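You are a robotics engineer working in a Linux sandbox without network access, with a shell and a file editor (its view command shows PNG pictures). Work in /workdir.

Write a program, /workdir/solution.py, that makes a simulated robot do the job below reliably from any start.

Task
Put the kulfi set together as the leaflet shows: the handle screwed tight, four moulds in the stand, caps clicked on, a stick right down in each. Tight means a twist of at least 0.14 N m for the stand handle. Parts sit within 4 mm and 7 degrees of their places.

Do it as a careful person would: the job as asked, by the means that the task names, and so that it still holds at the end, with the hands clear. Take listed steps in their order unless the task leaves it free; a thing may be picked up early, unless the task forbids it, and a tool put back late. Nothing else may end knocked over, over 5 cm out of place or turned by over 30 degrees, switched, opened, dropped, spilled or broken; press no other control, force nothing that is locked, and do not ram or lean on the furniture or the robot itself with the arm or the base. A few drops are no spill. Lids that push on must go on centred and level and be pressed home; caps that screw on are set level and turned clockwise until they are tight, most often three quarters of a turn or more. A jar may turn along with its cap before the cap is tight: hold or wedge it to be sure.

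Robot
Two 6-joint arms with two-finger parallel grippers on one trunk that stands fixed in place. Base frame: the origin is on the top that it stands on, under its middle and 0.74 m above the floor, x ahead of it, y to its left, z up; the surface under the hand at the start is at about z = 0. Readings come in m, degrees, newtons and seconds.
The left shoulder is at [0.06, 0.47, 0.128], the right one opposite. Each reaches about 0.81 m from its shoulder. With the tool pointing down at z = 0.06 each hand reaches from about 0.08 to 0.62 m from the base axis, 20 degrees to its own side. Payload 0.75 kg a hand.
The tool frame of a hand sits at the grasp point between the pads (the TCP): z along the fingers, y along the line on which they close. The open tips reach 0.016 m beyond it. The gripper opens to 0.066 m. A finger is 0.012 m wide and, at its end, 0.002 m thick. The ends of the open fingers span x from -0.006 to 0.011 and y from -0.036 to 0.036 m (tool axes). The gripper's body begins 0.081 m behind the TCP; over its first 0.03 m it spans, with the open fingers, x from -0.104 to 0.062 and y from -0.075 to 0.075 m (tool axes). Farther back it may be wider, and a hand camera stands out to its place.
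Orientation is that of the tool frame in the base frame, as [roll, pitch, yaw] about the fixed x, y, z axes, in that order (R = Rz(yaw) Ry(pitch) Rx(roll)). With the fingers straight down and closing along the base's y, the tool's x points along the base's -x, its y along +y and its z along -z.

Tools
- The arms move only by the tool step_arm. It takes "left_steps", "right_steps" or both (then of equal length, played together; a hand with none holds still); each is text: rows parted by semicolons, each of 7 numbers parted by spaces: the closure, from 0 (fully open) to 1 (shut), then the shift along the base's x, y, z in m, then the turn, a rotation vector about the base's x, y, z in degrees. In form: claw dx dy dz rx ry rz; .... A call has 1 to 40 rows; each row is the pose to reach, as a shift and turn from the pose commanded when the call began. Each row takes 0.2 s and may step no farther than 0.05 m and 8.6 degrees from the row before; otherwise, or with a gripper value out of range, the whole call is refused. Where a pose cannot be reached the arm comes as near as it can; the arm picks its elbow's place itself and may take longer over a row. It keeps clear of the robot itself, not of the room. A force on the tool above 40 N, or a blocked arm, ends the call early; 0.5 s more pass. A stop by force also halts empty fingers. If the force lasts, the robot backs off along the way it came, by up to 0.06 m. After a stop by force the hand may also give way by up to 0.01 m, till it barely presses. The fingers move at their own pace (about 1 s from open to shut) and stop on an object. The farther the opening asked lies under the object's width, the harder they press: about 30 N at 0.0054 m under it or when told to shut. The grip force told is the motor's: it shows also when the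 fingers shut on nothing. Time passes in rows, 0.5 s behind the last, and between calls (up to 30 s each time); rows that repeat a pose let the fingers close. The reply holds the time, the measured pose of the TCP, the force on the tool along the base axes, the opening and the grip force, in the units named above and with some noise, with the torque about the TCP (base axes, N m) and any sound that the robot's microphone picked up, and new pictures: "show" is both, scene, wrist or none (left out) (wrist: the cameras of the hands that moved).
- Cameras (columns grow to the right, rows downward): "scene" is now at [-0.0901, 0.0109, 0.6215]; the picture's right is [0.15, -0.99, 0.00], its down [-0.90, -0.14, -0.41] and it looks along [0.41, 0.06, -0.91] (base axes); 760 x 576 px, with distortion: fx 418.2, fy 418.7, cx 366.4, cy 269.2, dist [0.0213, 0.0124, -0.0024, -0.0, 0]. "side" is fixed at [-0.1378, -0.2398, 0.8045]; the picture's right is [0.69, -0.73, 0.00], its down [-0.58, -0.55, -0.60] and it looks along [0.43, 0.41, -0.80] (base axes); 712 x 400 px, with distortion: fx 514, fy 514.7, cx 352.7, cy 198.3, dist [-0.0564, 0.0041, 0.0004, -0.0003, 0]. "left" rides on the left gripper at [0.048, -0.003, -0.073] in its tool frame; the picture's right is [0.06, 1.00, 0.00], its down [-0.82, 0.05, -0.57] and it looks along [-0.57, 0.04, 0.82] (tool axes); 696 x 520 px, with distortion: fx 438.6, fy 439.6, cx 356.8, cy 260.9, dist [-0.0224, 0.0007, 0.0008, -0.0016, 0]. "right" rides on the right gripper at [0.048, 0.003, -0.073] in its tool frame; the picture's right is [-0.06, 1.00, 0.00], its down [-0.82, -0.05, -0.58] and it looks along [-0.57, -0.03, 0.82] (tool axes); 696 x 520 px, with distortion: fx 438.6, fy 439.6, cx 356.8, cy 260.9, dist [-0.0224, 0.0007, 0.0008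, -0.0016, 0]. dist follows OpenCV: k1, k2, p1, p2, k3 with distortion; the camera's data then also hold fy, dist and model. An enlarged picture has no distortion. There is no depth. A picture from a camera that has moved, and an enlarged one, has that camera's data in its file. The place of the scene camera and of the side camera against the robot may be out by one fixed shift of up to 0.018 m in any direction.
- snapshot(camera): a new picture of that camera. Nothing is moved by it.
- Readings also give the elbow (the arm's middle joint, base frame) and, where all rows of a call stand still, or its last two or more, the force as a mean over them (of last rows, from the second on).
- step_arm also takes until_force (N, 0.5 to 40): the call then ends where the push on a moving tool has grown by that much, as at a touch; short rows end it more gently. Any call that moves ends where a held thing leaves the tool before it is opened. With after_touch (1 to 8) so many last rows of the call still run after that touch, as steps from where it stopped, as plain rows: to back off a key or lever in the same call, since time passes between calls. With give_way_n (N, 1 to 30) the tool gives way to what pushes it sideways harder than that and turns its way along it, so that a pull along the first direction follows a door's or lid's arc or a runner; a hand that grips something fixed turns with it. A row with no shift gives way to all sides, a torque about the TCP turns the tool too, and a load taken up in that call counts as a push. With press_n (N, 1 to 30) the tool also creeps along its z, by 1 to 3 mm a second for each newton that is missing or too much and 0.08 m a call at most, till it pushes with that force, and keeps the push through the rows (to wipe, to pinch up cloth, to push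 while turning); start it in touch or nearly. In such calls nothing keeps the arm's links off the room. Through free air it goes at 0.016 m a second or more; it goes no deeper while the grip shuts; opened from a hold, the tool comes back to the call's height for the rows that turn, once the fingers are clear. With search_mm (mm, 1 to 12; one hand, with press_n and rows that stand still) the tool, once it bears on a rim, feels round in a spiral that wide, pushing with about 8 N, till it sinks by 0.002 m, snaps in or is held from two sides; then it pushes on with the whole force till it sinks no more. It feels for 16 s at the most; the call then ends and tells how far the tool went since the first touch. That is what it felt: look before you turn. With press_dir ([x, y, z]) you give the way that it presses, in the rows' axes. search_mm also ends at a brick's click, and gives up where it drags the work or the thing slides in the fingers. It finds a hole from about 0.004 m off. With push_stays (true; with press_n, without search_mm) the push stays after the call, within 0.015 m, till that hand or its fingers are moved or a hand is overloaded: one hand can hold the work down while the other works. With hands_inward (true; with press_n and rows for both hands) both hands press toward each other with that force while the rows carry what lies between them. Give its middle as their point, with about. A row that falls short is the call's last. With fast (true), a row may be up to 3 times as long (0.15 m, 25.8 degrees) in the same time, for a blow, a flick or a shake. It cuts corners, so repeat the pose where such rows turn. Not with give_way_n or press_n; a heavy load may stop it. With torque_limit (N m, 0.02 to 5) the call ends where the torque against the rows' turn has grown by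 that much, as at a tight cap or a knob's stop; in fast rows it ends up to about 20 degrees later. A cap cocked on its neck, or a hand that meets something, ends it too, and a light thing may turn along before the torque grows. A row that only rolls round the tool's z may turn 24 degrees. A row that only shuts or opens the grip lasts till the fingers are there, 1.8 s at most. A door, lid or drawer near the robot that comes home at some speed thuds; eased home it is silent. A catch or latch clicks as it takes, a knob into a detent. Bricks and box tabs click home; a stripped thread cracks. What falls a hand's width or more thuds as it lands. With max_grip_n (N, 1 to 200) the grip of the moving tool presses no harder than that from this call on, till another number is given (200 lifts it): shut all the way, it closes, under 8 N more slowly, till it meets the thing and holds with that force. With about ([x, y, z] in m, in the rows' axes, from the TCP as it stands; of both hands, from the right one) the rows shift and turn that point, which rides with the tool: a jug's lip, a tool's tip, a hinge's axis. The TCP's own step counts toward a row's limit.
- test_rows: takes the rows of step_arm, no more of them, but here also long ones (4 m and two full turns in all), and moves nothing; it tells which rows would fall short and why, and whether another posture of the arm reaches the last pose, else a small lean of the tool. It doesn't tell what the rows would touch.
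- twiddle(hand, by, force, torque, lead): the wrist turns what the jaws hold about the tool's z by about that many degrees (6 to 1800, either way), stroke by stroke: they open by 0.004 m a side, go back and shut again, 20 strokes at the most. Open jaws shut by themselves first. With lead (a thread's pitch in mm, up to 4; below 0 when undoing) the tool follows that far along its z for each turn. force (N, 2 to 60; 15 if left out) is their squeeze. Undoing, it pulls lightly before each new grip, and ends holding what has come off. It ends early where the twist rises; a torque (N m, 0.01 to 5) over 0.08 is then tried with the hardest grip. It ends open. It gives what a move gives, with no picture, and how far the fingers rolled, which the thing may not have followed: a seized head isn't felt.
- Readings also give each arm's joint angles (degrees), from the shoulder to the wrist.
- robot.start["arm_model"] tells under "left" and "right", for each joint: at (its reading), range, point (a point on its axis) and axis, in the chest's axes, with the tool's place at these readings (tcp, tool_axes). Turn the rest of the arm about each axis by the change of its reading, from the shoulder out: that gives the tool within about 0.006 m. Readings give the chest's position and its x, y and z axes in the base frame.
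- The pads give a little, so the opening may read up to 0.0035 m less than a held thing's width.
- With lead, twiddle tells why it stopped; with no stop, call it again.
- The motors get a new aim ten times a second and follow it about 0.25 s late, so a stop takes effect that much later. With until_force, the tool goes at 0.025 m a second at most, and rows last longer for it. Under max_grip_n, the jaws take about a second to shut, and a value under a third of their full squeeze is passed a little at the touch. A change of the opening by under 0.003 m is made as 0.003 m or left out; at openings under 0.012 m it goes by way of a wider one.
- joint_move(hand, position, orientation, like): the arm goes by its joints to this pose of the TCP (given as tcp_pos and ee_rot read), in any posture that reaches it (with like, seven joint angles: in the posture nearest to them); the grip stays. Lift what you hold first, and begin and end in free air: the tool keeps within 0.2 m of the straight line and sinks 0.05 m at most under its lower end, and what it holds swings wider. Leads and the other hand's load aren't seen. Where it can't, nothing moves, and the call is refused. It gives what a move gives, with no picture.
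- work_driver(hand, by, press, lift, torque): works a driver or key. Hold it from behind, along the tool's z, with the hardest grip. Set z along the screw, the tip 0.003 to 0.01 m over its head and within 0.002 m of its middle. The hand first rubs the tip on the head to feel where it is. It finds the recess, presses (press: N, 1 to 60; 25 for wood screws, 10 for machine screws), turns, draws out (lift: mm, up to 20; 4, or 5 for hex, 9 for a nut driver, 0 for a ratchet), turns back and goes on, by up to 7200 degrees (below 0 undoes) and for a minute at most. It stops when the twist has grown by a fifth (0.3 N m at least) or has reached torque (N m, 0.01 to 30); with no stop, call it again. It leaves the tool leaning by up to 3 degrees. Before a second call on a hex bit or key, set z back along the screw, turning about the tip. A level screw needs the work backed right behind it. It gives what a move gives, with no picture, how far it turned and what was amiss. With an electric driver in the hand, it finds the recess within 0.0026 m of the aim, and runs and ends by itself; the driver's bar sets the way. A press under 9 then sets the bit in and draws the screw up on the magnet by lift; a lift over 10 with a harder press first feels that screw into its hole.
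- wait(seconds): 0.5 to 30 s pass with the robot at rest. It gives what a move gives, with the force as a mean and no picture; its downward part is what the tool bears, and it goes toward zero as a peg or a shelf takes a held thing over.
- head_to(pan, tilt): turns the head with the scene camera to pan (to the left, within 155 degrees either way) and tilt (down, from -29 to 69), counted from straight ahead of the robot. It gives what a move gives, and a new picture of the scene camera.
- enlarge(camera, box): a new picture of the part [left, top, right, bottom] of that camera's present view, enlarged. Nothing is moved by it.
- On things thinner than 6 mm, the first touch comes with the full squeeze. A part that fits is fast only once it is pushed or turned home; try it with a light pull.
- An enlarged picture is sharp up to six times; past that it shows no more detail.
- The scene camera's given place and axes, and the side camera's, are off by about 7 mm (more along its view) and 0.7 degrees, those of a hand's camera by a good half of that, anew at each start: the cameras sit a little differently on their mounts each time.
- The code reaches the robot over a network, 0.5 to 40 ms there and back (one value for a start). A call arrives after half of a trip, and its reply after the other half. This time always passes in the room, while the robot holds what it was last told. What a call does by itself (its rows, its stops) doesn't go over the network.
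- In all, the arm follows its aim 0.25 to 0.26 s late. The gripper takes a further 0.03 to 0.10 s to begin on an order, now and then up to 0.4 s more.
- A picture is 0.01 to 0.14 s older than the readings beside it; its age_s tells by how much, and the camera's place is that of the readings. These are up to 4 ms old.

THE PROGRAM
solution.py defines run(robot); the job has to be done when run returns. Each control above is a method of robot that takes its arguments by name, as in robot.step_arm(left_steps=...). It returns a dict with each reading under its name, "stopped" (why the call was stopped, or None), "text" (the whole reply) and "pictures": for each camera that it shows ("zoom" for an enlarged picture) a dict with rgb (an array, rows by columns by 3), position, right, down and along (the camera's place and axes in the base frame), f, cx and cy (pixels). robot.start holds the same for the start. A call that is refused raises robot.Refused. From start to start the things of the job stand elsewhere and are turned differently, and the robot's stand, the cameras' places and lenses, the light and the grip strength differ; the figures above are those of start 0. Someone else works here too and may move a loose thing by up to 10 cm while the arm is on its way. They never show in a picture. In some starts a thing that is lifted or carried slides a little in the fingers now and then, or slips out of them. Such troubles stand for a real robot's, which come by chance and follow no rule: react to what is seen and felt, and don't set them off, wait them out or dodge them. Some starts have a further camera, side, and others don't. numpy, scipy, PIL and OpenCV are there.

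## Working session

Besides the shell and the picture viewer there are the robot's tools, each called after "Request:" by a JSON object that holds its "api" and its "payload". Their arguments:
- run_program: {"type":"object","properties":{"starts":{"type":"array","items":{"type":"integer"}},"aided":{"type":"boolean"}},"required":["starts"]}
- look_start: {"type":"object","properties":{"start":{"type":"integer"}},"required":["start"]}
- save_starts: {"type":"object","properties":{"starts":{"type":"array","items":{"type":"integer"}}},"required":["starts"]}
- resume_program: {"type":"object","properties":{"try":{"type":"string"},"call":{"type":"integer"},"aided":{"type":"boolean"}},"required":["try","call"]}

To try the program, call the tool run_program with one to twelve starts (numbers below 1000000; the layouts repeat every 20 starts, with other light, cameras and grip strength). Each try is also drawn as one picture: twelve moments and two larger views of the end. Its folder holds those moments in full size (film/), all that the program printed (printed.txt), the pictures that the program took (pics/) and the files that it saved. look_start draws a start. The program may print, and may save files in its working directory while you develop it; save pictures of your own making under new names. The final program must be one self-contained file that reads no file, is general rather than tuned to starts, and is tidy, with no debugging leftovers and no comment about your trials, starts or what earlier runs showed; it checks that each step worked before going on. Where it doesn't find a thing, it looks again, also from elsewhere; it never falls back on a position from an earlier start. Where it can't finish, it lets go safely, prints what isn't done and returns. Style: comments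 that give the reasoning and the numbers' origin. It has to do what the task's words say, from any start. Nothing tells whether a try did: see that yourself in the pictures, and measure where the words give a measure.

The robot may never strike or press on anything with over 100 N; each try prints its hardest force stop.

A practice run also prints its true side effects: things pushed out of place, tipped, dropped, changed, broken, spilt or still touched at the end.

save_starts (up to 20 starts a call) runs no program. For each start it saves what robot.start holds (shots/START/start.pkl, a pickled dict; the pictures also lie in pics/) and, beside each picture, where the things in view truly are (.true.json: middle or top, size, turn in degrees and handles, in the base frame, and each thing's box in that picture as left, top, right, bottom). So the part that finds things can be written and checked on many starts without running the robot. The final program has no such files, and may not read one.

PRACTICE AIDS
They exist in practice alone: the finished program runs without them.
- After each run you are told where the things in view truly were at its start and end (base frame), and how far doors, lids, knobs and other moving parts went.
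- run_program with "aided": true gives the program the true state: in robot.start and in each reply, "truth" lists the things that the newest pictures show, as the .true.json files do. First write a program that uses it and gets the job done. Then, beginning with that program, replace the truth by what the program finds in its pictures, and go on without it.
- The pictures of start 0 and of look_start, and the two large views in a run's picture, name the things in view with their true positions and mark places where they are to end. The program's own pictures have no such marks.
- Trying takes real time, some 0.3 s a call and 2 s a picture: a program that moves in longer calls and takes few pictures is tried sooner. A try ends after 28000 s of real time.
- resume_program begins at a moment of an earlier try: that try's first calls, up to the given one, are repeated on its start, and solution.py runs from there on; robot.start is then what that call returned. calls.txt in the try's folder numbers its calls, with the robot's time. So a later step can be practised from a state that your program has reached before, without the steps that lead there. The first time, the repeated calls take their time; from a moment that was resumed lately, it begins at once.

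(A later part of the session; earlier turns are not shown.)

```bash
cd /workdir && cat src/p2_arm.py src/p3_room.py
```

```text
# ---------------------------------------------------------------------------------------------
# An arm: where its tool truly is, and how to bring it somewhere in spite of its soft joints
# ---------------------------------------------------------------------------------------------

OPEN = 0.066
JOINTS = [0, 1, 3, 4, 5, 6]     # the third of the seven readings belongs to no joint
# Measured from commands and readings: a joint rests up to STICTION short of its command, and
# droops by DROOP for each N m of the arm's weight. STIFFNESS is its torque per radian of that.
STICTION = np.array([0.30, 0.57, 0.47, 0.08, 0.10, 0.24]) * DEG
DROOP = np.array([0, 0.18, 0.15, 0.4, 0.4, 0.3]) * DEG
STIFFNESS = np.array([50, 290, 260, 45, 60, 11.5])
# What calibration finds, and how large each is likely to be: joint offsets, bending per N m,
# shifts of the shoulder and of the fingers, and the camera's shift and turn on its mount.
OFFSETS, BENDING, BASE, TOOL, MOUNT = slice(0, 6), slice(6, 12), slice(12, 15), slice(15, 18), slice(18, 24)
ERROR_SIZES = np.r_[np.array([0.7, 1, 1, 2.5, 2.5, 2.5]) * DEG, np.array([0.01, 0.1, 0.2, 0.4, 0.2, 0.2]) * DEG,
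                    np.full(6, 1 * MM), np.full(3, 4 * MM), np.full(3, 0.3 * DEG)]
# Balls (x, y, z, radius; mm, tool frame) that cover the hand behind its fingers: the rail, the
# small camera, the large camera housing opposite it, the motor and the wrist.
HAND_BALLS = np.array(
    [(x, y, -84, 14) for x in (-11, 11) for y in range(-63, 64, 18)]
    + [(52, 0, -79, 13), (35, 0, -86, 8), (-80, 0, -108, 28), (-45, 0, -118, 16), (0, 0, -115, 30),
       (0, 0, -160, 36), (0, 0, -200, 42)]) * MM
LIMB_BALLS = 12                 # so many more, of 45 mm, cover the upper arm and the forearm


def turns(axis, angles):
    """Rotation matrices about a coordinate axis (0, 1 or 2), for any array of angles."""
    R = np.zeros(np.shape(angles) + (3, 3))
    i, j = (axis + 1) % 3, (axis + 2) % 3
    R[..., axis, axis] = 1
    R[..., i, i] = R[..., j, j] = np.cos(angles)
    R[..., j, i] = np.sin(angles)
    R[..., i, j] = -np.sin(angles)
    return R


class Arm:
    """Joint values q are the motors' readings; poses T are the tool's true ones unless 'read'."""

    def __init__(self, link, side):
        self.link, self.side = link, side
        start = link.robot.start
        model = start['arm_model'][side]
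        points = np.array(model['point'])[JOINTS]
        self.sign = model['axis'][0][2]         # the two arms are mirror images
        self.shoulder = points[1] + start['chest position']
        upper = points[2] - points[1]
        self.lengths = np.linalg.norm([upper, points[4] - points[2], model['tcp'] - points[4]], axis=1)
        self.crook = np.arccos(upper[2] / self.lengths[0]) - model['at'][1] * DEG
        self.low, self.high = np.array(model['range'])[JOINTS].T * DEG
        # Stay off the stops, the stretched elbow and the straight wrist, where the arm loses a motion.
        self.low = np.maximum(self.low + 8 * DEG, [-np.pi, -np.pi, self.crook + 16 * DEG, -np.pi, 14 * DEG, -np.pi])
        self.high = self.high - np.array([8, 8, 18, 8, 8, 8]) * DEG
        self.given_mount = inv(self.read_pose()) @ camera_pose(start['pictures'][side])
        self.errors = np.zeros(len(ERROR_SIZES))
        self.closure = 1 - self.opening() / OPEN
        self.held = None
        self.known = None, None     # the reading from which the joints were last worked out, and they
        self.command = self.undrooped(self.joints())    # the joint values of the commanded pose
        self.slack = np.zeros(6)    # how far each command leads its joint, droop aside

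    # -- readings

    def read_pose(self):
        R = Rotation.from_euler('xyz', self.link.reading[self.side + '_ee_rot'], degrees=True)
        return pose(R.as_matrix(), self.link.reading[self.side + '_tcp_pos'])

    def joints(self):
        """The joints' readings, refined by the tool's place, which is told more finely."""
        if self.known[0] is not self.link.reading:
            q = np.array(self.link.reading[self.side + '_joint angles'])[JOINTS] * DEG
            weights = np.repeat([1 / (0.1 * MM), 1 / (0.05 * DEG)], 3)
            J = self.jacobian(q) * weights[:, None]
            miss = gap(self.chain(q)[0], self.read_pose()) * weights
            self.known = self.link.reading, q + np.linalg.solve(J.T @ J + np.eye(6) / (0.04 * DEG) ** 2, J.T @ miss)
        return self.known[1]

    def opening(self):
        return self.link.reading[self.side + '_gripper_width']

    def force(self):
        return np.array(self.link.reading[self.side + '_contact_force'])

    # -- kinematics

    def chain(self, q):
        """The tool's pose as read, the joints' axes and a point on each; q may be many rows."""
        q = np.moveaxis(q, -1, 0)
        waist = turns(2, self.sign * q[0])
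        elbow = self.shoulder + self.lengths[0] * (waist @ turns(1, q[1] + self.crook))[..., 2]
        forearm = waist @ turns(1, q[1] + q[2] - np.pi / 2)
        wrist = elbow + self.lengths[1] * forearm[..., 0]
        rolled = forearm @ turns(0, self.sign * q[3])
        hand = rolled @ turns(1, q[4]) @ turns(0, self.sign * q[5]) @ turns(1, np.pi / 2)
        T = np.zeros(q.shape[1:] + (4, 4))
        T[..., :3, :3], T[..., :3, 3], T[..., 3, 3] = hand, wrist + self.lengths[2] * hand[..., 2], 1
        axes = [self.sign * waist[..., 2], waist[..., 1], waist[..., 1], self.sign * forearm[..., 0],
                rolled[..., 1], self.sign * hand[..., 2]]
        shoulder = self.shoulder + 0 * elbow
        return T, np.stack(axes, -2), np.stack([shoulder, shoulder, elbow, wrist, wrist, wrist], -2)

    def jacobian(self, q):
        T, axes, points = self.chain(q)
        return np.r_[np.cross(axes, T[:3, 3] - points).T, axes.T]

    def weight_torques(self, q):
        """Gravity's torque on each joint, from the usual link masses (kg) of this kind of arm."""
        T, axes, points = self.chain(q)
        shoulder, elbow, wrist = np.moveaxis(points[..., 1:4, :], -2, 0)
        masses = [(1, 0.79, 0.13 * shoulder + 0.87 * elbow), (2, 0.73, 0.38 * elbow + 0.62 * wrist),
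                  (5, 0.70, T[..., :3, 3] + T[..., :3, :3] @ [-0.02, 0, -0.1])]
        return sum((np.arange(6) <= last) * -9.81 * mass
                   * np.cross(axes, centre[..., None, :] - points)[..., 2] for last, mass, centre in masses)

    def true_chain(self, q, errors=None):
        e = self.errors if errors is None else errors
        T, _, points = self.chain(q + e[OFFSETS] + e[BENDING] * self.weight_torques(q))
        return shift(e[BASE]) @ T @ shift(e[TOOL]), points + e[BASE]

    def tool(self, q=None):
        return self.true_chain(self.joints() if q is None else q)[0]

    def mount(self, errors=None):
        return nudge(self.given_mount, (self.errors if errors is None else errors)[MOUNT])

    def solve(self, T, beyond=0.0):
        """The readings at which the tool truly has pose T, or None if that is out of easy reach."""
        T = shift(-self.errors[BASE]) @ T @ shift(-self.errors[TOOL])
        upper, fore, hand = self.lengths
        wrist = T[:3, 3] - hand * T[:3, 2] - self.shoulder
        cosine = (wrist @ wrist - upper ** 2 - fore ** 2) / (2 * upper * fore)
        if abs(cosine) > 1:
            return None
        bend, heading = np.arccos(cosine), heading_of(wrist)
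        lean = angle_between(wrist, Z) - np.arctan2(fore * np.sin(bend), upper + fore * cosine)
        forearm = turns(2, heading) @ turns(1, lean + bend - np.pi / 2)
        M = forearm.T @ T[:3, :3] @ turns(1, -np.pi / 2)
        q = np.array([self.sign * heading, lean - self.crook, bend + self.crook,
                      self.sign * np.arctan2(M[1, 0], -M[2, 0]), np.arccos(np.clip(M[0, 0], -1, 1)),
                      self.sign * np.arctan2(M[0, 1], M[0, 2])]) - self.errors[OFFSETS]
        if (q < self.low - beyond).any() or (q > self.high + beyond).any():
            return None
        return q - self.errors[BENDING] * self.weight_torques(q)

    def reach(self, T):
        """As solve, for a motion under way: it may use up the reserve that planning leaves."""
        q = self.solve(T, 7 * DEG)
        if q is None:
            raise Trouble(f'the {self.side} arm cannot reach {T[:3, 3].round(3)}')
        return q

    def solve_line(self, A, B, count):
        """Joint values along the straight way from pose A to pose B, or None."""
        step = gap(A, B)
        path = [self.solve(nudge(A, step * t)) for t in np.linspace(0, 1, count + 1)]
        if any(q is None for q in path) or np.abs(np.diff(path, axis=0)).max() > 60 * DEG:
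            return None

    def balls(self, path, opening):
        """Balls that cover fingers, hand and arm along a path: centres (rows, balls, 3) and radii."""
        T, points = self.true_chain(np.atleast_2d(path))
        corners = finger_corners(opening).reshape(2, 3, 4, 3) * MM
        fingers = np.concatenate([(a + t * (b - a)).reshape(-1, 3) for a, b, ts in (
            (corners[:, 0], corners[:, 1], (0, 0.17, 0.35, 0.55, 0.78)),
            (corners[:, 1], corners[:, 2], (0, 0.4, 0.8, 1.3, 1.7))) for t in ts])
        local = np.r_[fingers, HAND_BALLS[:, :3]]
        hand = np.einsum('nij,mj->nmi', T[:, :3, :3], local) + T[:, None, :3, 3]
        t = np.linspace(0.2, 1, LIMB_BALLS // 2)[:, None]
        limbs = [points[:, None, a] * (1 - t) + points[:, None, a + 1] * t for a in (1, 2)]
        # The farther from the fingertips, the more a small error of the tool's tilt counts.
        radii = np.r_[0.06 * (15 * MM - fingers[:, 2]), HAND_BALLS[:, 3] + 4 * MM, np.full(LIMB_BALLS, 45 * MM)]
        return np.concatenate([hand] + limbs, axis=1), radii

    # -- motion

    def undrooped(self, q):
        return q - DROOP * self.weight_torques(q)

    def anchor(self):
        """Rows count from a commanded pose that is never told; a joint move sets it to a known one."""
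        self.command, self.slack = self.undrooped(self.joints()), np.zeros(6)
        T = self.chain(self.command)[0]
        self.link.call('joint_move', hand=self.side, position=T[:3, 3].tolist(),
                       orientation=Rotation.from_matrix(T[:3, :3]).as_euler('xyz', degrees=True).tolist(),
                       like=np.insert(self.command / DEG, 2, 0).tolist())

    def send(self, goals, leads, **options):
        """Runs the joints through `goals`, each command leading its goal by the `leads` row."""
        commands = self.undrooped(np.r_[[self.joints()], goals]) + np.r_[[self.slack], leads]
        commands += self.command - commands[0]
        aims = self.chain(commands)[0]
        rows = [aims[0]]
        for T in aims[1:]:
            last, step = rows[-1], gap(rows[-1], T)
            count = int(max(np.linalg.norm(step[:3]) / 0.048, np.linalg.norm(step[3:]) / (8.3 * DEG))) + 1
            rows += [nudge(last, step * (i + 1) / count) for i in range(count)]
        for first in range(0, len(rows) - 1, 40):
            steps = [gap(rows[first], T) / np.repeat([1, DEG], 3) for T in rows[first + 1:first + 41]]
            text = ';'.join(' '.join(f'{value:.6f}' for value in (self.closure, *step)) for step in steps)
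            reply = self.link.call('step_arm', **{self.side + '_steps': text}, **options)
            if reply['stopped']:
                self.command, self.slack = self.undrooped(self.joints()), np.zeros(6)
                return reply
        self.command, self.slack = commands[-1], leads[-1] + goals[-1] - self.joints()
        return reply

    def follow(self, path, **options):
        """Runs through free air along joint values, each command led on by its joint's stiction."""
        start = anchor = self.joints()
        leads, lead = [], self.slack.clip(-2 * STICTION, 2 * STICTION)
        for q in path:
            moved, way = np.abs(q - anchor) > 0.03 * DEG, np.sign(q - anchor)
            lead = np.where(moved, way * np.maximum(way * lead, 0.9 * STICTION), lead)
            anchor = np.where(moved, q, anchor)
            leads.append(lead)
        reply = self.send(np.array(path), np.array(leads), **options)
        if not reply['stopped']:
            # A joint that did move now trails by just its stiction, whatever was reckoned before.
            way = np.sign(lead)
            went = way * self.joints() - (way * np.r_[[start], path]).min(axis=0) > 0.1 * DEG
            self.slack = np.where(went, way * STICTION, self.slack)
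        if reply['stopped'] and 'until_force' not in options:
            raise Trouble(f'the {self.side} arm was stopped: {reply["stopped"]}')
        return reply

    def travel(self, corners, speed=0.16):
        """Goes through joint values in straight joint moves that start and end gently."""
        path = []
        for a, b in zip([self.joints()] + list(corners), corners):
            T = self.tool(a + np.outer(np.linspace(0, 1, 9), b - a))
            steps = np.array([gap(A, B) for A, B in zip(T, T[1:])])
            rows = 8 * max(np.linalg.norm(steps[:, :3], axis=1).max() / (0.2 * speed),
                           np.linalg.norm(steps[:, 3:], axis=1).max() / (7 * DEG))
            t = np.linspace(0, 1, int(1.15 * rows) + 3)[1:]
            path += list(a + np.outer(t - 0.15 * np.sin(2 * np.pi * t) / (2 * np.pi), b - a))
        self.follow(path)

    def glide(self, T, speed=0.05, **options):
        """Moves the tool straight to pose T."""
        start = self.tool()
        step = gap(start, T)
        count = int(max(np.linalg.norm(step[:3]) / (0.2 * speed), np.linalg.norm(step[3:]) / (6 * DEG))) + 2
        return self.follow([self.reach(nudge(start, step * t)) for t in np.linspace(0, 1, count + 1)[1:]], **options)

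    def settle(self, T, point=np.zeros(3), within=0.8 * MM):
        """Creeps up on pose T until `point`, given in the tool's frame, is where it should be.

        The big joints move in jerks of 2 to 3 mm, so the last bit is left to the wrist alone.
        """
        allowed = np.r_[within, within, 1.5 * MM, np.full(3, 1.5 * DEG)]
        for _ in range(12):
            q, now = self.joints(), self.tool()
            miss = gap(now @ shift(point), T @ shift(point)) / allowed
            if np.linalg.norm(miss) < 1.2:
                return
            _, axes, points = self.chain(q)
            wrist = np.r_[np.cross(axes, place(now, point) - points).T, axes.T][:, 3:] / allowed[:, None]
            turn = np.linalg.lstsq(wrist, miss, rcond=None)[0]
            if np.linalg.norm(miss - wrist @ turn) < 1:
                self.send([q + np.r_[0, 0, 0, 0.8 * turn]] * 2, [self.slack * (0, 0, 0, 1, 1, 1)] * 2)
            else:
                self.follow([q + 0.6 * (self.reach(T) - q)] * 2)

    def jaws(self, opening, **options):
        """Sets the fingers; an opening of 0 grips with the full force."""
        self.closure = float(np.clip(1 - opening / OPEN, 0, 1))
        text = ';'.join([f'{self.closure:.4f} 0 0 0 0 0 0'] * 3)
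        return self.link.call('step_arm', **{self.side + '_steps': text}, **options)

    def look(self):
        """A picture from this hand's camera, with its own fingers left out."""
        picture = self.link.call('snapshot', camera=self.side)['pictures'][self.side]
        tool = self.tool()
        view = View(picture, tool @ self.mount())
        for finger in finger_corners(self.opening()):
            view.masked |= view.silhouette(place(tool, finger * MM), 6)
        return view

    def mask(self, view):
        """Marks the pixels that this arm covers in another camera's picture."""
        centres, radii = self.balls(self.joints(), OPEN)
        ball = unit(np.array(list(itertools.product((-1, 0, 1), repeat=3)), float))
        bodies = [centre + radius * ball for centre, radius in zip(centres[0], radii) if radius > 10 * MM]
        for body in [*bodies, *place(self.tool(), finger_corners(self.opening()) * MM)]:
            view.masked |= view.silhouette(body, 4)


class Link:
    """The robot's controls, with the latest readings kept at hand."""

    def __init__(self, robot):
        self.robot, self.reading = robot, robot.start

    def call(self, control, **arguments):
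        try:
            reply = getattr(self.robot, control)(**arguments)
        except self.robot.Refused as refusal:
            raise Trouble(f'{control} was refused: {refusal}') from refusal
        if 'left_tcp_pos' in reply:
            self.reading = reply
        return reply


# ---------------------------------------------------------------------------------------------
# The room: what stands where, and ways round it
# ---------------------------------------------------------------------------------------------

TRUNK = np.array([[-0.125, -0.045, 0], [0.045, 0.045, 0.7]])    # the trunk leans back inside this box
WIDE = 15 * MM                                                  # room kept on the way between places


class Room:
    def __init__(self, arms):
        self.arms = arms
        self.parts = []
        self.stand = None
        self.random = np.random.default_rng(0)

    def all(self, kind):
        return [part for part in self.parts if part.kind == kind]

    def besides(self, *parts):
        return [part for part in self.parts if part not in parts]

    def other(self, arm):
        return next(a for a in self.arms if a is not arm)

    # -- the stand and what is on it

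    def seated(self):
        return [part for part in self.parts if part.seat is not None]

    def on_seat(self, kind, seat):
        return next((part for part in self.all(kind) if part.seat == seat), None)

    def free_seats(self, kind):
        """A cap needs a mould under it, and a stick a cap."""
        under = {'cap': 'mould', 'stick': 'cap'}.get(kind)
        return [seat for seat in range(len(SEATS[kind]))
                if not self.on_seat(kind, seat) and (not under or self.on_seat(under, seat))]

    def seat_pose(self, kind, seat):
        return self.stand.T @ shift(np.array(SEATS[kind][seat]) * MM)

    def move_stand(self, T):
        move = T @ inv(self.stand.T)
        for part in [self.stand, *self.seated()]:
            part.T = move @ part.T

    def assembly(self):
        """The stand with all that is on it, as one shape."""
        pieces = [(STAND, (0, 0, 0))] + [(part.shape, SEATS[part.kind][part.seat]) for part in self.seated()]
        return Turned([(x + dx, y + dy, [(r, z + dz, flag) for r, z, flag in profile])
                       for shape, (dx, dy, dz) in pieces for x, y, profile in shape.solids],
                      np.concatenate([shape.bulk / MM + (dx, dy, 0, dz, dz) for shape, (dx, dy, dz) in pieces]))

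    # -- clearance

    def floor(self, point):
        """The height of the table, or of a tray's floor, under a point."""
        return max([0] + [tray.shape.high[0, 2] for tray in self.all('cap tray') + self.all('mould tray')
                          if (np.abs(place(inv(tray.T), point))[:2] < tray.shape.high[0, :2]).all()])

    def distance(self, points, spare=(), table=True):
        """From each point to the nearest thing on the table, or to the table."""
        nearest = outside(*np.moveaxis(np.maximum(TRUNK[0] - points, points - TRUNK[1]), -1, 0))
        if table:
            nearest = np.minimum(nearest, points[..., 2])
        for part in self.besides(*spare):
            near = np.linalg.norm(points - part.centre(), axis=-1) - part.shape.size < np.minimum(nearest, 0.07)
            if near.any() and not part.arm:
                nearest[near] = np.minimum(nearest[near], part.shape.distance(place(inv(part.T), points[near])))
        return np.minimum(nearest, 0.07)

    def gaps(self, arm, path, opening=None, spare=(), load=True):
        """How near each ball of the arm, and of its load, comes to anything at each row of a path."""
        path = np.atleast_2d(path)
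        centres, radii = arm.balls(path, arm.opening() if opening is None else opening)
        if arm.held and load:
            T = arm.tool(path) @ arm.held.in_hand
            skin = np.einsum('nij,mj->nmi', T[:, :3, :3], arm.held.shape.skin) + T[:, None, :3, 3]
            centres, radii = np.concatenate([skin, centres], axis=1), np.r_[np.zeros(skin.shape[1]), radii]
        apart = self.distance(centres, spare)
        # The hand also has to miss its own arm's foot and shoulder, and all of it the other arm.
        hand = centres[:, :-LIMB_BALLS]
        from_axis = np.linalg.norm(hand[..., :2] - arm.shoulder[:2], axis=-1)
        for radius, top in ((0.105, 0.07), (0.065, 0.17)):
            apart[:, :-LIMB_BALLS] = np.minimum(apart[:, :-LIMB_BALLS], outside(from_axis - radius, hand[..., 2] - top))
        other = self.other(arm)
        theirs, their_radii = other.balls(other.joints(), other.opening())
        between = (cdist(centres.reshape(-1, 3), theirs[0]) - their_radii).min(axis=1)
        return np.minimum(apart, between.reshape(apart.shape)) - radii

    def clearance(self, arm, path, opening=None):
        return self.gaps(arm, path, opening).min(axis=1)

    def rate(self, arm, poses, opening, spare=()):
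        """The cost of going straight from pose to pose: infinite if it can't be done, low if roomy."""
        lines = []
        for A, B in zip(poses, poses[1:]):
            lines.append(arm.solve_line(A, B, 2 + int(np.linalg.norm(gap(A, B)[:3]) / (25 * MM))))
            if lines[-1] is None:
                return np.inf
        path = np.concatenate(lines)
        gaps = self.gaps(arm, path, opening, spare, load=False)
        if gaps.min() < -0.5 * MM:
            return np.inf
        reserve = np.minimum(path - arm.low, arm.high - path).min(axis=0)
        return 0.3 * np.exp(-gaps.min(axis=0) / (5 * MM)).sum() + 2 * np.exp(-reserve / (12 * DEG)).sum()

    def route(self, arm, goal, margin=WIDE):
        """Corners of a way in straight joint moves to the goal: the shortest among random ones."""
        ends = np.array([arm.joints(), goal])
        tight = np.minimum(self.clearance(arm, ends) - 1.5 * MM, margin)
        reach = np.array([0.55, 0.55, 0.45, 0.2, 0.25, 0.11])   # m of the hand's travel per radian, at most

        def free(a, b):
            path = np.linspace(a, b, int(np.linalg.norm((b - a) * reach) / (12 * MM)) + 2)
            # Near an end that is itself in a tight spot, less room has to do.
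            from_ends = np.linalg.norm((path[:, None] - ends) * reach, axis=2)
            return (self.clearance(arm, path) >= np.minimum((tight + 0.1 * from_ends).min(axis=1), margin)).all()

        nodes = ends
        for spread in (0, 0.05, 0.1, 0.2):
            if spread:
                between = ends[0] + np.outer(self.random.uniform(-0.3, 1.3, 60).clip(0, 1), ends[1] - ends[0])
                extra = (between + self.random.normal(size=(60, 6)) * spread / np.maximum(reach, 0.3)).clip(arm.low, arm.high)
                nodes = np.r_[nodes, extra[self.clearance(arm, extra) > 1.5 * margin]]
            cost = cdist(nodes * reach, nodes * reach) + 0.1
            checked = set()
            for _ in range(150):
                before = dijkstra(cost, indices=0, return_predecessors=True)[1]
                if before[1] < 0:
                    break
                way = [1]
                while way[0] != 0:
                    way.insert(0, before[way[0]])
                for a, b in zip(way, way[1:]):
                    if (a, b) not in checked and not free(nodes[a], nodes[b]):
                        cost[a, b] = cost[b, a] = np.inf
                        break
                    checked.add((a, b))
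                else:
                    return nodes[way[1:]]
        raise Trouble(f'the {arm.side} arm finds no free way')
```

```bash
cd /workdir && cat src/p4_sense.py src/p5_find.py
```

```text
# ---------------------------------------------------------------------------------------------
# The head's camera
# ---------------------------------------------------------------------------------------------

class Head:
    """The head is turned to the table once and then left alone, so one calibration serves."""

    def __init__(self, link):
        self.link = link
        self.whole = View(link.call('head_to', pan=0, tilt=52)['pictures']['scene'])

    def enlarged(self, middle, half):
        half = np.minimum(half, self.whole.size / 2)
        middle = np.clip(middle, half, self.whole.size - half)
        box = [int(round(value)) for value in (*(middle - half), *(middle + half))]
        return self.link.call('enlarge', camera='scene', box=box)['pictures']['zoom']

    def close_up(self, point, radius):
        half = max(radius / self.whole.pixel_size(point), self.whole.size[1] / 12)
        half = half * self.whole.size / self.whole.size[1]
        return View(self.enlarged(self.whole.pixels(point), half), self.whole.T)

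    def panorama(self):
        """The table in one sharp picture, pieced together from six enlarged ones."""
        f, size = 2.8 * self.whole.f[0], (self.whole.size * (2.8, 1.8)).astype(int)
        total, weights = 0, 1e-6
        for middle in itertools.product((0.18, 0.5, 0.82), (0.345, 0.655)):
            tile = self.enlarged(middle * self.whole.size, 0.18 * self.whole.size)
            scale = f / tile['f']
            warp = np.c_[scale * np.eye(2), size / 2 - scale * np.array([tile['cx'], tile['cy']])]
            rows, columns = (np.minimum(np.arange(n), np.arange(n)[::-1]) for n in tile['rgb'].shape[:2])
            weight = cv2.warpAffine(np.outer(rows, columns).astype(np.float32), warp, tuple(map(int, size)))[..., None]
            total += weight * cv2.warpAffine(tile['rgb'], warp, tuple(map(int, size)), flags=cv2.INTER_CUBIC)
            weights += weight
        return View({'rgb': total / weights, 'f': f, 'cx': size[0] / 2, 'cy': size[1] / 2}, self.whole.T)

    def calibrate(self, stand):
        """Moves the camera to where it sees the stand in the place that the arms found for it."""
        view = self.close_up(stand.centre(), 0.1)
        guess = search(view, STAND, [stand.T @ spin(a * DEG) for a in (-3, 0, 3)], 150, level=False)[0][1]
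        trust = belief(15 * MM, 15 * MM, 0.7 * DEG, 0.7 * DEG, pivot=view.T[:3, 3] - stand.T[:3, 3])
        seen, share = fit([view], STAND, guess, trust, expected=stand.T, blurs=(8, 6, 4, 3, 2, 1.5, 1, 1))
        if share < 0.55:
            raise Trouble('the head does not see the stand where the hands saw it')
        self.whole.T = stand.T @ inv(seen) @ self.whole.T


# ---------------------------------------------------------------------------------------------
# Calibration of the arms: the stand, seen from many postures, has to come out in one place
# ---------------------------------------------------------------------------------------------

FINGERTIPS = np.array([4, 0, 10]) * MM


def viewpoints(room, arm, target, count=7):
    """Postures that show the target to the hand's camera and tell the joints' errors apart best."""
    towards, postures = heading_of(target - arm.shoulder), []
    for _ in range(4000):
        heading, tilt, roll, distance = room.random.uniform([-50, 0, -110, 0.17], [50, 60, 110, 0.27])
        R = hand_axes(towards + heading * DEG, tilt * DEG) @ rot(roll * DEG * Z)
        sight = R @ rot(-25 * DEG * Y) @ Z     # passes between the open fingertips
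        q = arm.solve(pose(R, target - distance * sight - R @ arm.given_mount[:3, 3]))
        # The arm is not yet calibrated, so it keeps three times the usual room.
        if sight[2] < -0.5 and q is not None and room.clearance(arm, q, OPEN)[0] > 3 * WIDE:
            postures.append(q)
            if len(postures) == 60:
                break
    if len(postures) < count:
        raise Trouble(f'the {arm.side} hand cannot look at the stand')
    postures = np.array(postures)
    cameras = [arm.true_chain(postures, e)[0] @ arm.mount(e) @ shift(0.2 * Z)
               for e in np.r_[[np.zeros(len(ERROR_SIZES))], np.diag(ERROR_SIZES)]]
    effects = np.array([[gap(A, B) for A, B in zip(cameras[0], moved)] for moved in cameras[1:]])
    effects = np.r_[effects, np.eye(6)[:, None].repeat(len(postures), axis=1) * 0.05] / SIGHTING_ERROR
    told = np.einsum('inj,knj->nik', effects, effects)
    known, chosen = np.eye(len(effects)), []
    for _ in range(count):
        chosen.append(np.linalg.slogdet(known + told)[1].argmax())
        known, told[chosen[-1]] = known + told[chosen[-1]], 0
    return min(itertools.permutations(postures[chosen]),
               key=lambda order: np.abs(np.diff(order, axis=0)).max(axis=1).sum())


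SIGHTING_ERROR = np.repeat([0.4 * MM, 0.15 * DEG], 3)


def fingertips_seen(arm, views):
    """The fingertips in the camera's frame: in the mean of some pictures only the fingers are sharp."""
    mean = View({'rgb': np.mean([view.rgb for view in views], axis=0), 'f': views[0].f[0], 'fy': views[0].f[1],
                 'cx': views[0].c[0], 'cy': views[0].c[1]}, arm.given_mount)
    fingers = finger_edges(arm.opening())
    trust = belief(4 * MM, 4 * MM, 0.3 * DEG, 0.3 * DEG, pivot=arm.given_mount[:3, 3])
    guesses = [T for _, T in search(mean, fingers, [shift(z * MM * Z) for z in range(-9, 10, 3)], 60)]
    tool, share = max((fit([mean], fingers, T, trust, np.eye(4), blurs=(10, 7, 5, 3, 2, 1.5, 1)) for T in guesses[:3]),
                      key=lambda result: result[1])
    return place(inv(arm.given_mount) @ tool, FINGERTIPS) if share > 0.5 else None


def solve_errors(arms, stand, sightings, fingertips):
    """Fits both arms' errors and the stand's place to all sightings; returns each one's misfit."""
    count = len(ERROR_SIZES)

    def stand_pose(x):
        return shift([*(x[-3:-1] * 20 * MM), 0]) @ stand.T @ spin(x[-1] * 3 * DEG)

    def misfits(x):
        rows = []
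        for arm, errors in zip(arms, x[:-3].reshape(2, count) * ERROR_SIZES):
            if sightings[arm]:
                q, seen = map(np.array, zip(*sightings[arm]))
                T = arm.true_chain(q, errors)[0] @ arm.mount(errors) @ seen @ inv(stand_pose(x))
                rows.append(np.c_[place(T, stand.centre()) - stand.centre(),
                                  Rotation.from_matrix(T[:, :3, :3]).as_rotvec()] / SIGHTING_ERROR)
        return np.concatenate(rows)

    def residuals(x):
        tips = [(place(inv(arm.mount(errors)), FINGERTIPS) - fingertips[arm]) / (0.3 * MM)
                for arm, errors in zip(arms, x[:-3].reshape(2, count) * ERROR_SIZES) if fingertips.get(arm) is not None]
        return np.r_[misfits(x).ravel(), np.ravel(tips), x]

    x = least_squares(residuals, np.r_[np.ravel([arm.errors / ERROR_SIZES for arm in arms]), 0, 0, 0],
                      loss='soft_l1', f_scale=2.5, xtol=1e-4).x
    result = np.abs(misfits(x)).max(axis=1)
    arms[0].errors, arms[1].errors = x[:-3].reshape(2, count) * ERROR_SIZES
    stand.T = stand_pose(x)
    return result


# ---------------------------------------------------------------------------------------------
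# Finding things on the table
# ---------------------------------------------------------------------------------------------

def turned_about(T, degrees):
    return [spin(a * DEG) @ T for a in degrees]


def on_table(T):
    """The same place and turn, but level and on the table top."""
    return shift(T[:3, 3] * (1, 1, 0)) @ spin(heading_of(T[:3, 0]))


def lying(height, slope=0):
    """On its side along x, its foot's middle at this height and its axis rising by the slope."""
    return pose(rot((90 - slope) * DEG * Y), height * MM * Z)


GRID = 20 * MM
GROUND = GRID * np.array(list(itertools.product(range(4, 33), range(-30, 31), [0])))    # what the arms can reach
UPRIGHT = shift(TRAY_FLOOR * Z)
ALL_ROUND = range(0, 360, 10)
# How each thing is laid out at first, and how else it can come to rest on the table or a tray.
LAID_OUT = {'stand': turned_about(np.eye(4), range(0, 90, 10)), 'handle': [UPRIGHT], 'cap': [UPRIGHT],
            'rack': turned_about(UPRIGHT, range(-18, 19, 3)),
            'mould': turned_about(lying(30), range(-20, 21, 5))}
FALLEN = {
    'handle': turned_about(lying(11.5, 2.3), ALL_ROUND),
    'mould': turned_about(lying(13, 7), ALL_ROUND) + [UPRIGHT, lying(90, -90)],
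    'cap': [lying(24, -90)] + turned_about(lying(25, -62), range(0, 360, 30)) + turned_about(lying(26), range(0, 360, 20)),
    'stick': turned_about(lying(4.5), range(0, 180, 4))}


def colour_cues(view):
    """Where the picture is steel, red or dark wood, judged against the table's own colour."""
    ground = view.pixels(GROUND)
    ground = ground[view.inside(ground)].astype(int)
    red, green, blue = np.moveaxis((view.rgb + 1) / np.median(view.rgb[ground[:, 1], ground[:, 0]], axis=0), 2, 0)
    return {'steel': (blue > 1.07 * red) & (green > 0.3), 'red': red > 1.7 * green,
            'dark wood': (green < 0.5) & (red > 1.25 * blue) & (red < 1.9 * green)}


def find(view, shape, rests, allowed, count=1, others=(), cue=None):
    """The likeliest places of a shape that rests in one of these ways: (share, pose), best first.

    `allowed` tells whether a pose makes sense; `cue` marks the pixels where its middle may be.
    """
    grid = GROUND if cue is not None else GROUND[(np.round(GROUND / GRID) % 3 == 0).all(axis=1)]
    reach = (0.6 if cue is not None else 1.8) * GRID / view.pixel_size(grid.mean(axis=0))
    if cue is not None:
        cue = cv2.blur(cue.astype(np.float32), (2 * int(reach) + 1,) * 2) > 0.08
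    guesses = []
    for rest in rests:
        middle = place(rest, shape.middle)
        pixels = view.pixels(grid + middle[2] * Z)
        keep = view.inside(pixels)
        if cue is not None:
            keep[keep] = cue[pixels[keep, 1].astype(int), pixels[keep, 0].astype(int)]
        guesses += filter(allowed, (shift(point - middle * (1, 1, 0)) @ rest for point in grid[keep]))
    found, tried = [], []
    for _, T in search(view, shape, guesses, reach, shrink=4 if shape.size > 100 * MM else 2):
        middle = place(T, shape.middle)
        if sum(np.linalg.norm(middle - other) < 25 * MM for other in tried) >= 3:
            continue
        tried.append(middle)
        # The rest's height and slope hold; any turn about the upright is free.
        trust = belief(10 * MM, 3 * MM, 2 * DEG, 8 * DEG, pivot=middle - T[:3, 3])
        T, share = fit([view], shape, T, trust, others=others, blurs=(6, 4, 3, 2, 1.5, 1))
        found.append((share, T))
        if len(tried) >= 4 * count + 12:
            break
    best = []
    for share, T in sorted(found, key=lambda item: -item[0]):
        if all(np.linalg.norm(place(T, shape.middle) - place(other, shape.middle)) > 25 * MM for _, other in best):
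            best.append((share, T))
    return best
```

```bash
cd /workdir && cat src/p6_cell.py src/p7_hands.py
```

```text
# ---------------------------------------------------------------------------------------------
# The work cell: moves and looks that all steps share
# ---------------------------------------------------------------------------------------------

COUNTS = {'stand': 1, 'rack': 1, 'handle': 1, 'mould': 4, 'cap': 4, 'stick': 4}
COLOURS = {'stand': 'steel', 'mould': 'steel', 'cap': 'red', 'rack': 'dark wood'}
SURE = {'stand': 0.6, 'rack': 0.5, 'handle': 0.62, 'mould': 0.64, 'cap': 0.6, 'stick': 0.55}


class Cell:
    def __init__(self, robot):
        self.link = Link(robot)
        self.arms = self.left, self.right = Arm(self.link, 'left'), Arm(self.link, 'right')
        self.room = Room(self.arms)
        self.head = self.stand = None

    def go(self, arm, q, margin=WIDE):
        if np.abs(q - arm.joints()).max() > 0.2 * DEG:
            arm.travel(self.room.route(arm, q, margin))

    def rest_posture(self, arm, heading=None):
        """Drawn in, high, and turned outwards: out of the head's view and of the other arm's way."""
        heading = np.sign(arm.shoulder[1]) * 15 * DEG if heading is None else heading
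        out = np.array([np.cos(heading), np.sin(heading), 0])
        return arm.solve(pose(hand_axes(heading, 0), arm.shoulder * (1, 1, 0) + 0.24 * out + 0.28 * Z))

    def park(self, *arms):
        for arm in arms:
            self.go(arm, self.rest_posture(arm))

    def begin(self):
        """Nothing has been seen yet, so each arm draws in and up before it swings aside."""
        for arm in self.arms:
            arm.travel([self.rest_posture(arm, heading_of(arm.tool()[:3, 3] - arm.shoulder)), self.rest_posture(arm)])
        self.head = Head(self.link)

    def survey(self):
        """Checks each loose thing against a new picture of the table, and seeks those that are gone."""
        room, view = self.room, self.head.panorama()
        cues = colour_cues(view)
        share, leaflet = find(view, LEAFLET_LINES, turned_about(shift(3 * MM * Z), range(-18, 19, 3)), lambda T: True)[0]
        note('leaflet', share, ps(leaflet))
        room.fixtures['leaflet'] = leaflet @ LEANING @ shift([0.02, 0, 0.15]), np.array([0.022, 0.212, 0.155])

        def allowed(T):
            behind, aside, _ = place(inv(leaflet), T[:3, 3])
            return behind < 0 or abs(aside) > 0.22

        known, room.parts = room.parts, [part for part in room.parts if part.arm or part.seat is not None]
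        for kind, count in COUNTS.items():
            shape = SHAPES[kind]
            lines = RACK_LINES if kind == 'rack' else shape
            for part in known:
                if part.kind == kind and part not in room.parts and self.confirm(view, part, lines):
                    room.parts.append(part)
            if kind == 'stick':
                for hole in HOLES if room.all('rack') else ():
                    part = Part(kind, room.all('rack')[0].T @ shift(hole * MM * X))
                    if not self.taken(part) and self.confirm(view, part, lines):
                        room.parts.append(part)
            for rests in (LAID_OUT, FALLEN):
                missing = count - len(room.all(kind))
                if missing and kind in rests:
                    cue = cues.get(COLOURS.get(kind))
                    if cue is not None:
                        for body in [place(leaflet, LEAFLET_LINES.lines.reshape(-1, 3))] + [place(p.T, p.shape.skin) for p in room.parts]:
                            cue = cue & ~view.silhouette(body, 6)
                    for share, T in find(view, lines, rests[kind], allowed, missing, cue=cue):
                        note('found', kind, round(share, 2), ps(T))
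                        part = Part(kind, T)
                        if share > SURE[kind] and len(room.all(kind)) < count and not self.taken(part):
                            room.parts.append(part)
        self.stand = next(iter(room.all('stand')), None)
        for i, mould in enumerate(room.all('mould')):
            if abs(mould.centre()[2] - 30 * MM) < 3 * MM and abs(mould.T[2, 2]) < 0.06:
                level = shift(mould.T[:3, 3] * (1, 1, 0)) @ spin(heading_of(mould.T[:3, 2]))
                for along, half_width in ((13.5, 25), (78.5, 32)):
                    room.fixtures['cradle', i, along] = level @ shift(along * MM * X), np.array([3, half_width, 26]) * MM

    def taken(self, part):
        return any(np.linalg.norm(other.centre() - part.centre()) < 20 * MM for other in self.room.parts)

    def confirm(self, view, part, lines):
        guesses = search(view, lines, [part.T], 4 if part.kind == 'stick' else 45, self.room.parts)
        if not guesses:
            return False
        trust = belief(2 * MM if part.kind == 'stick' else 10 * MM, 2 * MM, 2 * DEG, 5 * DEG)
        T, share = fit([view], lines, guesses[0][1], trust, others=self.room.parts)
        note('confirm', part.kind, round(share, 2), gs(part.T, T))
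        if share > SURE[part.kind]:
            part.T = T
        return share > SURE[part.kind]

    def calibrate(self):
        stand = self.stand
        stand.T = on_table(stand.T)
        sightings, fingertips = {arm: [] for arm in self.arms}, {}
        for arm in self.arms:
            views = []
            for q in viewpoints(self.room, arm, stand.centre()):
                self.go(arm, q, 2.5 * WIDE)
                self.link.call('wait', seconds=0.5)
                views.append(arm.look())
                view = views[-1]
                guesses = [shift(d * view.T[:3, 2]) @ stand.T @ spin(a * DEG) for a in (-8, -4, 0, 4, 8) for d in (-0.015, 0, 0.015)]
                trust = belief(30 * MM, 30 * MM, 8 * DEG, 8 * DEG)
                T, share = max((fit([view], STAND, T, trust, blurs=(8, 6, 4, 3, 2, 1.5, 1, 1))
                                for _, T in search(view, STAND, guesses, 160, level=False)[:2]), key=lambda r: r[1])
                if share > 0.6:
                    sightings[arm].append((arm.joints(), inv(view.T) @ T))
                    misfits = solve_errors(self.arms, stand, sightings, fingertips)
            fingertips[arm] = fingertips_seen(arm, views)
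            self.park(arm)
        misfits = solve_errors(self.arms, stand, sightings, fingertips)
        note('calibration', misfits.round(1), fingertips.values(), stand.T[:3, 3])
        for arm in self.arms: note(arm.side, (arm.errors / ERROR_SIZES).round(1))
        self.head.calibrate(stand)
        self.room.parts = []


# ---------------------------------------------------------------------------------------------
# Taking hold of parts and setting them down
# ---------------------------------------------------------------------------------------------

PAD = np.array([4.3, 0, 9]) * MM    # the spot between the pads that is put on a part's axis
BACK = shift(-70 * MM * Z)          # from a grip to where the hand looks before it, and withdraws to
SPINS = np.arange(0, 360, 7.5) * DEG


class Grip:
    """A hold across a part's axis at this height, the fingers leaning by `tilt` from that axis."""

    def __init__(self, height, tilt, width, pad=PAD):
        self.point = height * MM * Z
        self.T = pose(hand_axes(0, tilt * DEG), self.point) @ shift(-pad)
        self.width = width * MM
        self.opening = min(self.width + 16 * MM, OPEN)


def lifted(T, height):
    return shift(height * Z) @ T


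class Hands(Cell):
    def stance(self, arm, part, grip):
        """The best side from which to take this grip: its cost and the tool's pose."""
        down = part.T[:3, :3].T @ -Z
        # What doesn't stand upright is taken from above, with the fingers closing level.
        spins = SPINS if abs(down[2]) > 0.95 else heading_of(down) + np.array([0, np.pi])
        poses = [part.T @ spin(angle) @ grip.T for angle in spins]
        return min(((self.room.rate(arm, [T @ BACK, T, lifted(T, 45 * MM)], grip.opening, [part]), T) for T in poses),
                   key=lambda option: option[0])

    def berth(self, arm, in_hand, goal, drop, opening, spare=()):
        """The best turn in which to lower a held part onto its goal: its cost and the tool's pose."""
        poses = [goal @ spin(angle) @ inv(in_hand) for angle in SPINS]
        return min(((self.room.rate(arm, [lifted(T, drop), T, T @ BACK], opening, spare), T) for T in poses),
                   key=lambda option: option[0])

    def head_view(self, point, radius):
        view = self.head.close_up(point, radius)
        for arm in self.arms:
            arm.mask(view)
        return view

    def sight(self, arm, part, reach=50):
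        """Corrects a resting part's pose from this hand's camera; False if it isn't there."""
        view, others = arm.look(), self.room.besides(part)
        trust = belief(6 * MM, 1 * MM, 1.5 * DEG, 5 * DEG, pivot=part.centre() - part.T[:3, 3])
        starts = [part.T] + [T for _, T in search(view, part.shape, [part.T], reach, others)]
        T, share = max((fit([view], part.shape, T, trust, part.T, others, blurs=(8, 6, 4, 3, 2, 1.5, 1)) for T in starts),
                       key=lambda result: result[1])
        note('sight', part.kind, round(share, 2), gs(part.T, T))
        if share > 0.5:
            part.T = T
        return share > 0.5

    def take(self, arm, part, grip):
        cost, T = self.stance(arm, part, grip)
        if cost == np.inf:
            raise Trouble(f'the {arm.side} hand cannot get at the {part.kind}')
        arm.jaws(grip.opening)
        self.go(arm, arm.reach(T @ BACK))
        if not self.sight(arm, part):
            raise Trouble(f'the {part.kind} is not where it was')
        across = np.cross(part.T[:3, 2], T[:3, 1]) if abs(part.T[2, 2]) > 0.95 else Z
        T = min((part.T @ spin(heading_of(part.T[:3, :3].T @ across) + turn) @ grip.T for turn in (0, np.pi)),
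                key=lambda option: np.linalg.norm(gap(T, option)[3:]))
        near = T @ shift(-12 * MM * Z)
        arm.glide(near)
        arm.settle(near, PAD, 1.2 * MM)
        arm.glide(T, 0.02)
        arm.settle(T, PAD, 1.2 * MM)
        note('before grip', gs(T, arm.tool()))
        arm.jaws(0)
        note('gripped', arm.opening(), gs(T, arm.tool()))
        if not grip.width - 4.5 * MM < arm.opening() < grip.width + 2.5 * MM:
            raise Trouble(f'the fingers closed to {arm.opening() / MM:.0f} mm on the {part.kind}')
        arm.held, part.arm, part.seat = part, arm, None
        part.in_hand = inv(arm.tool()) @ part.T
        # The pads have drawn the part, or the hand, onto their middle plane.
        part.in_hand[1, 3] -= place(part.in_hand, grip.point)[1]
        arm.glide(lifted(arm.tool(), 45 * MM))

    def inspect(self, arm):
        """Measures how the part lies in the hand; False if it is not there any more."""
        part, view, tool = arm.held, arm.look(), arm.tool()
        expected = tool @ part.in_hand
        # Between flat pads a part can only slide in their plane and turn about their normal.
        trust = belief(3 * MM, 0.7 * MM, 1 * DEG, 5 * DEG, tool[:3, [2, 0, 1]], place(tool, PAD) - expected[:3, 3])
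        T, share = fit([view], part.shape, expected, trust, blurs=(12, 8, 6, 4, 3, 2, 1.5))
        note('in hand', part.kind, round(share, 2), gs(part.in_hand, inv(tool) @ T), arm.opening())
        part.T, part.in_hand = T, inv(tool) @ T
        return share > 0.45

    def let_go(self, arm, opening):
        part = arm.held
        part.T = arm.tool() @ part.in_hand
        arm.jaws(opening)
        arm.held = part.arm = None
        arm.glide(arm.tool() @ BACK)
```

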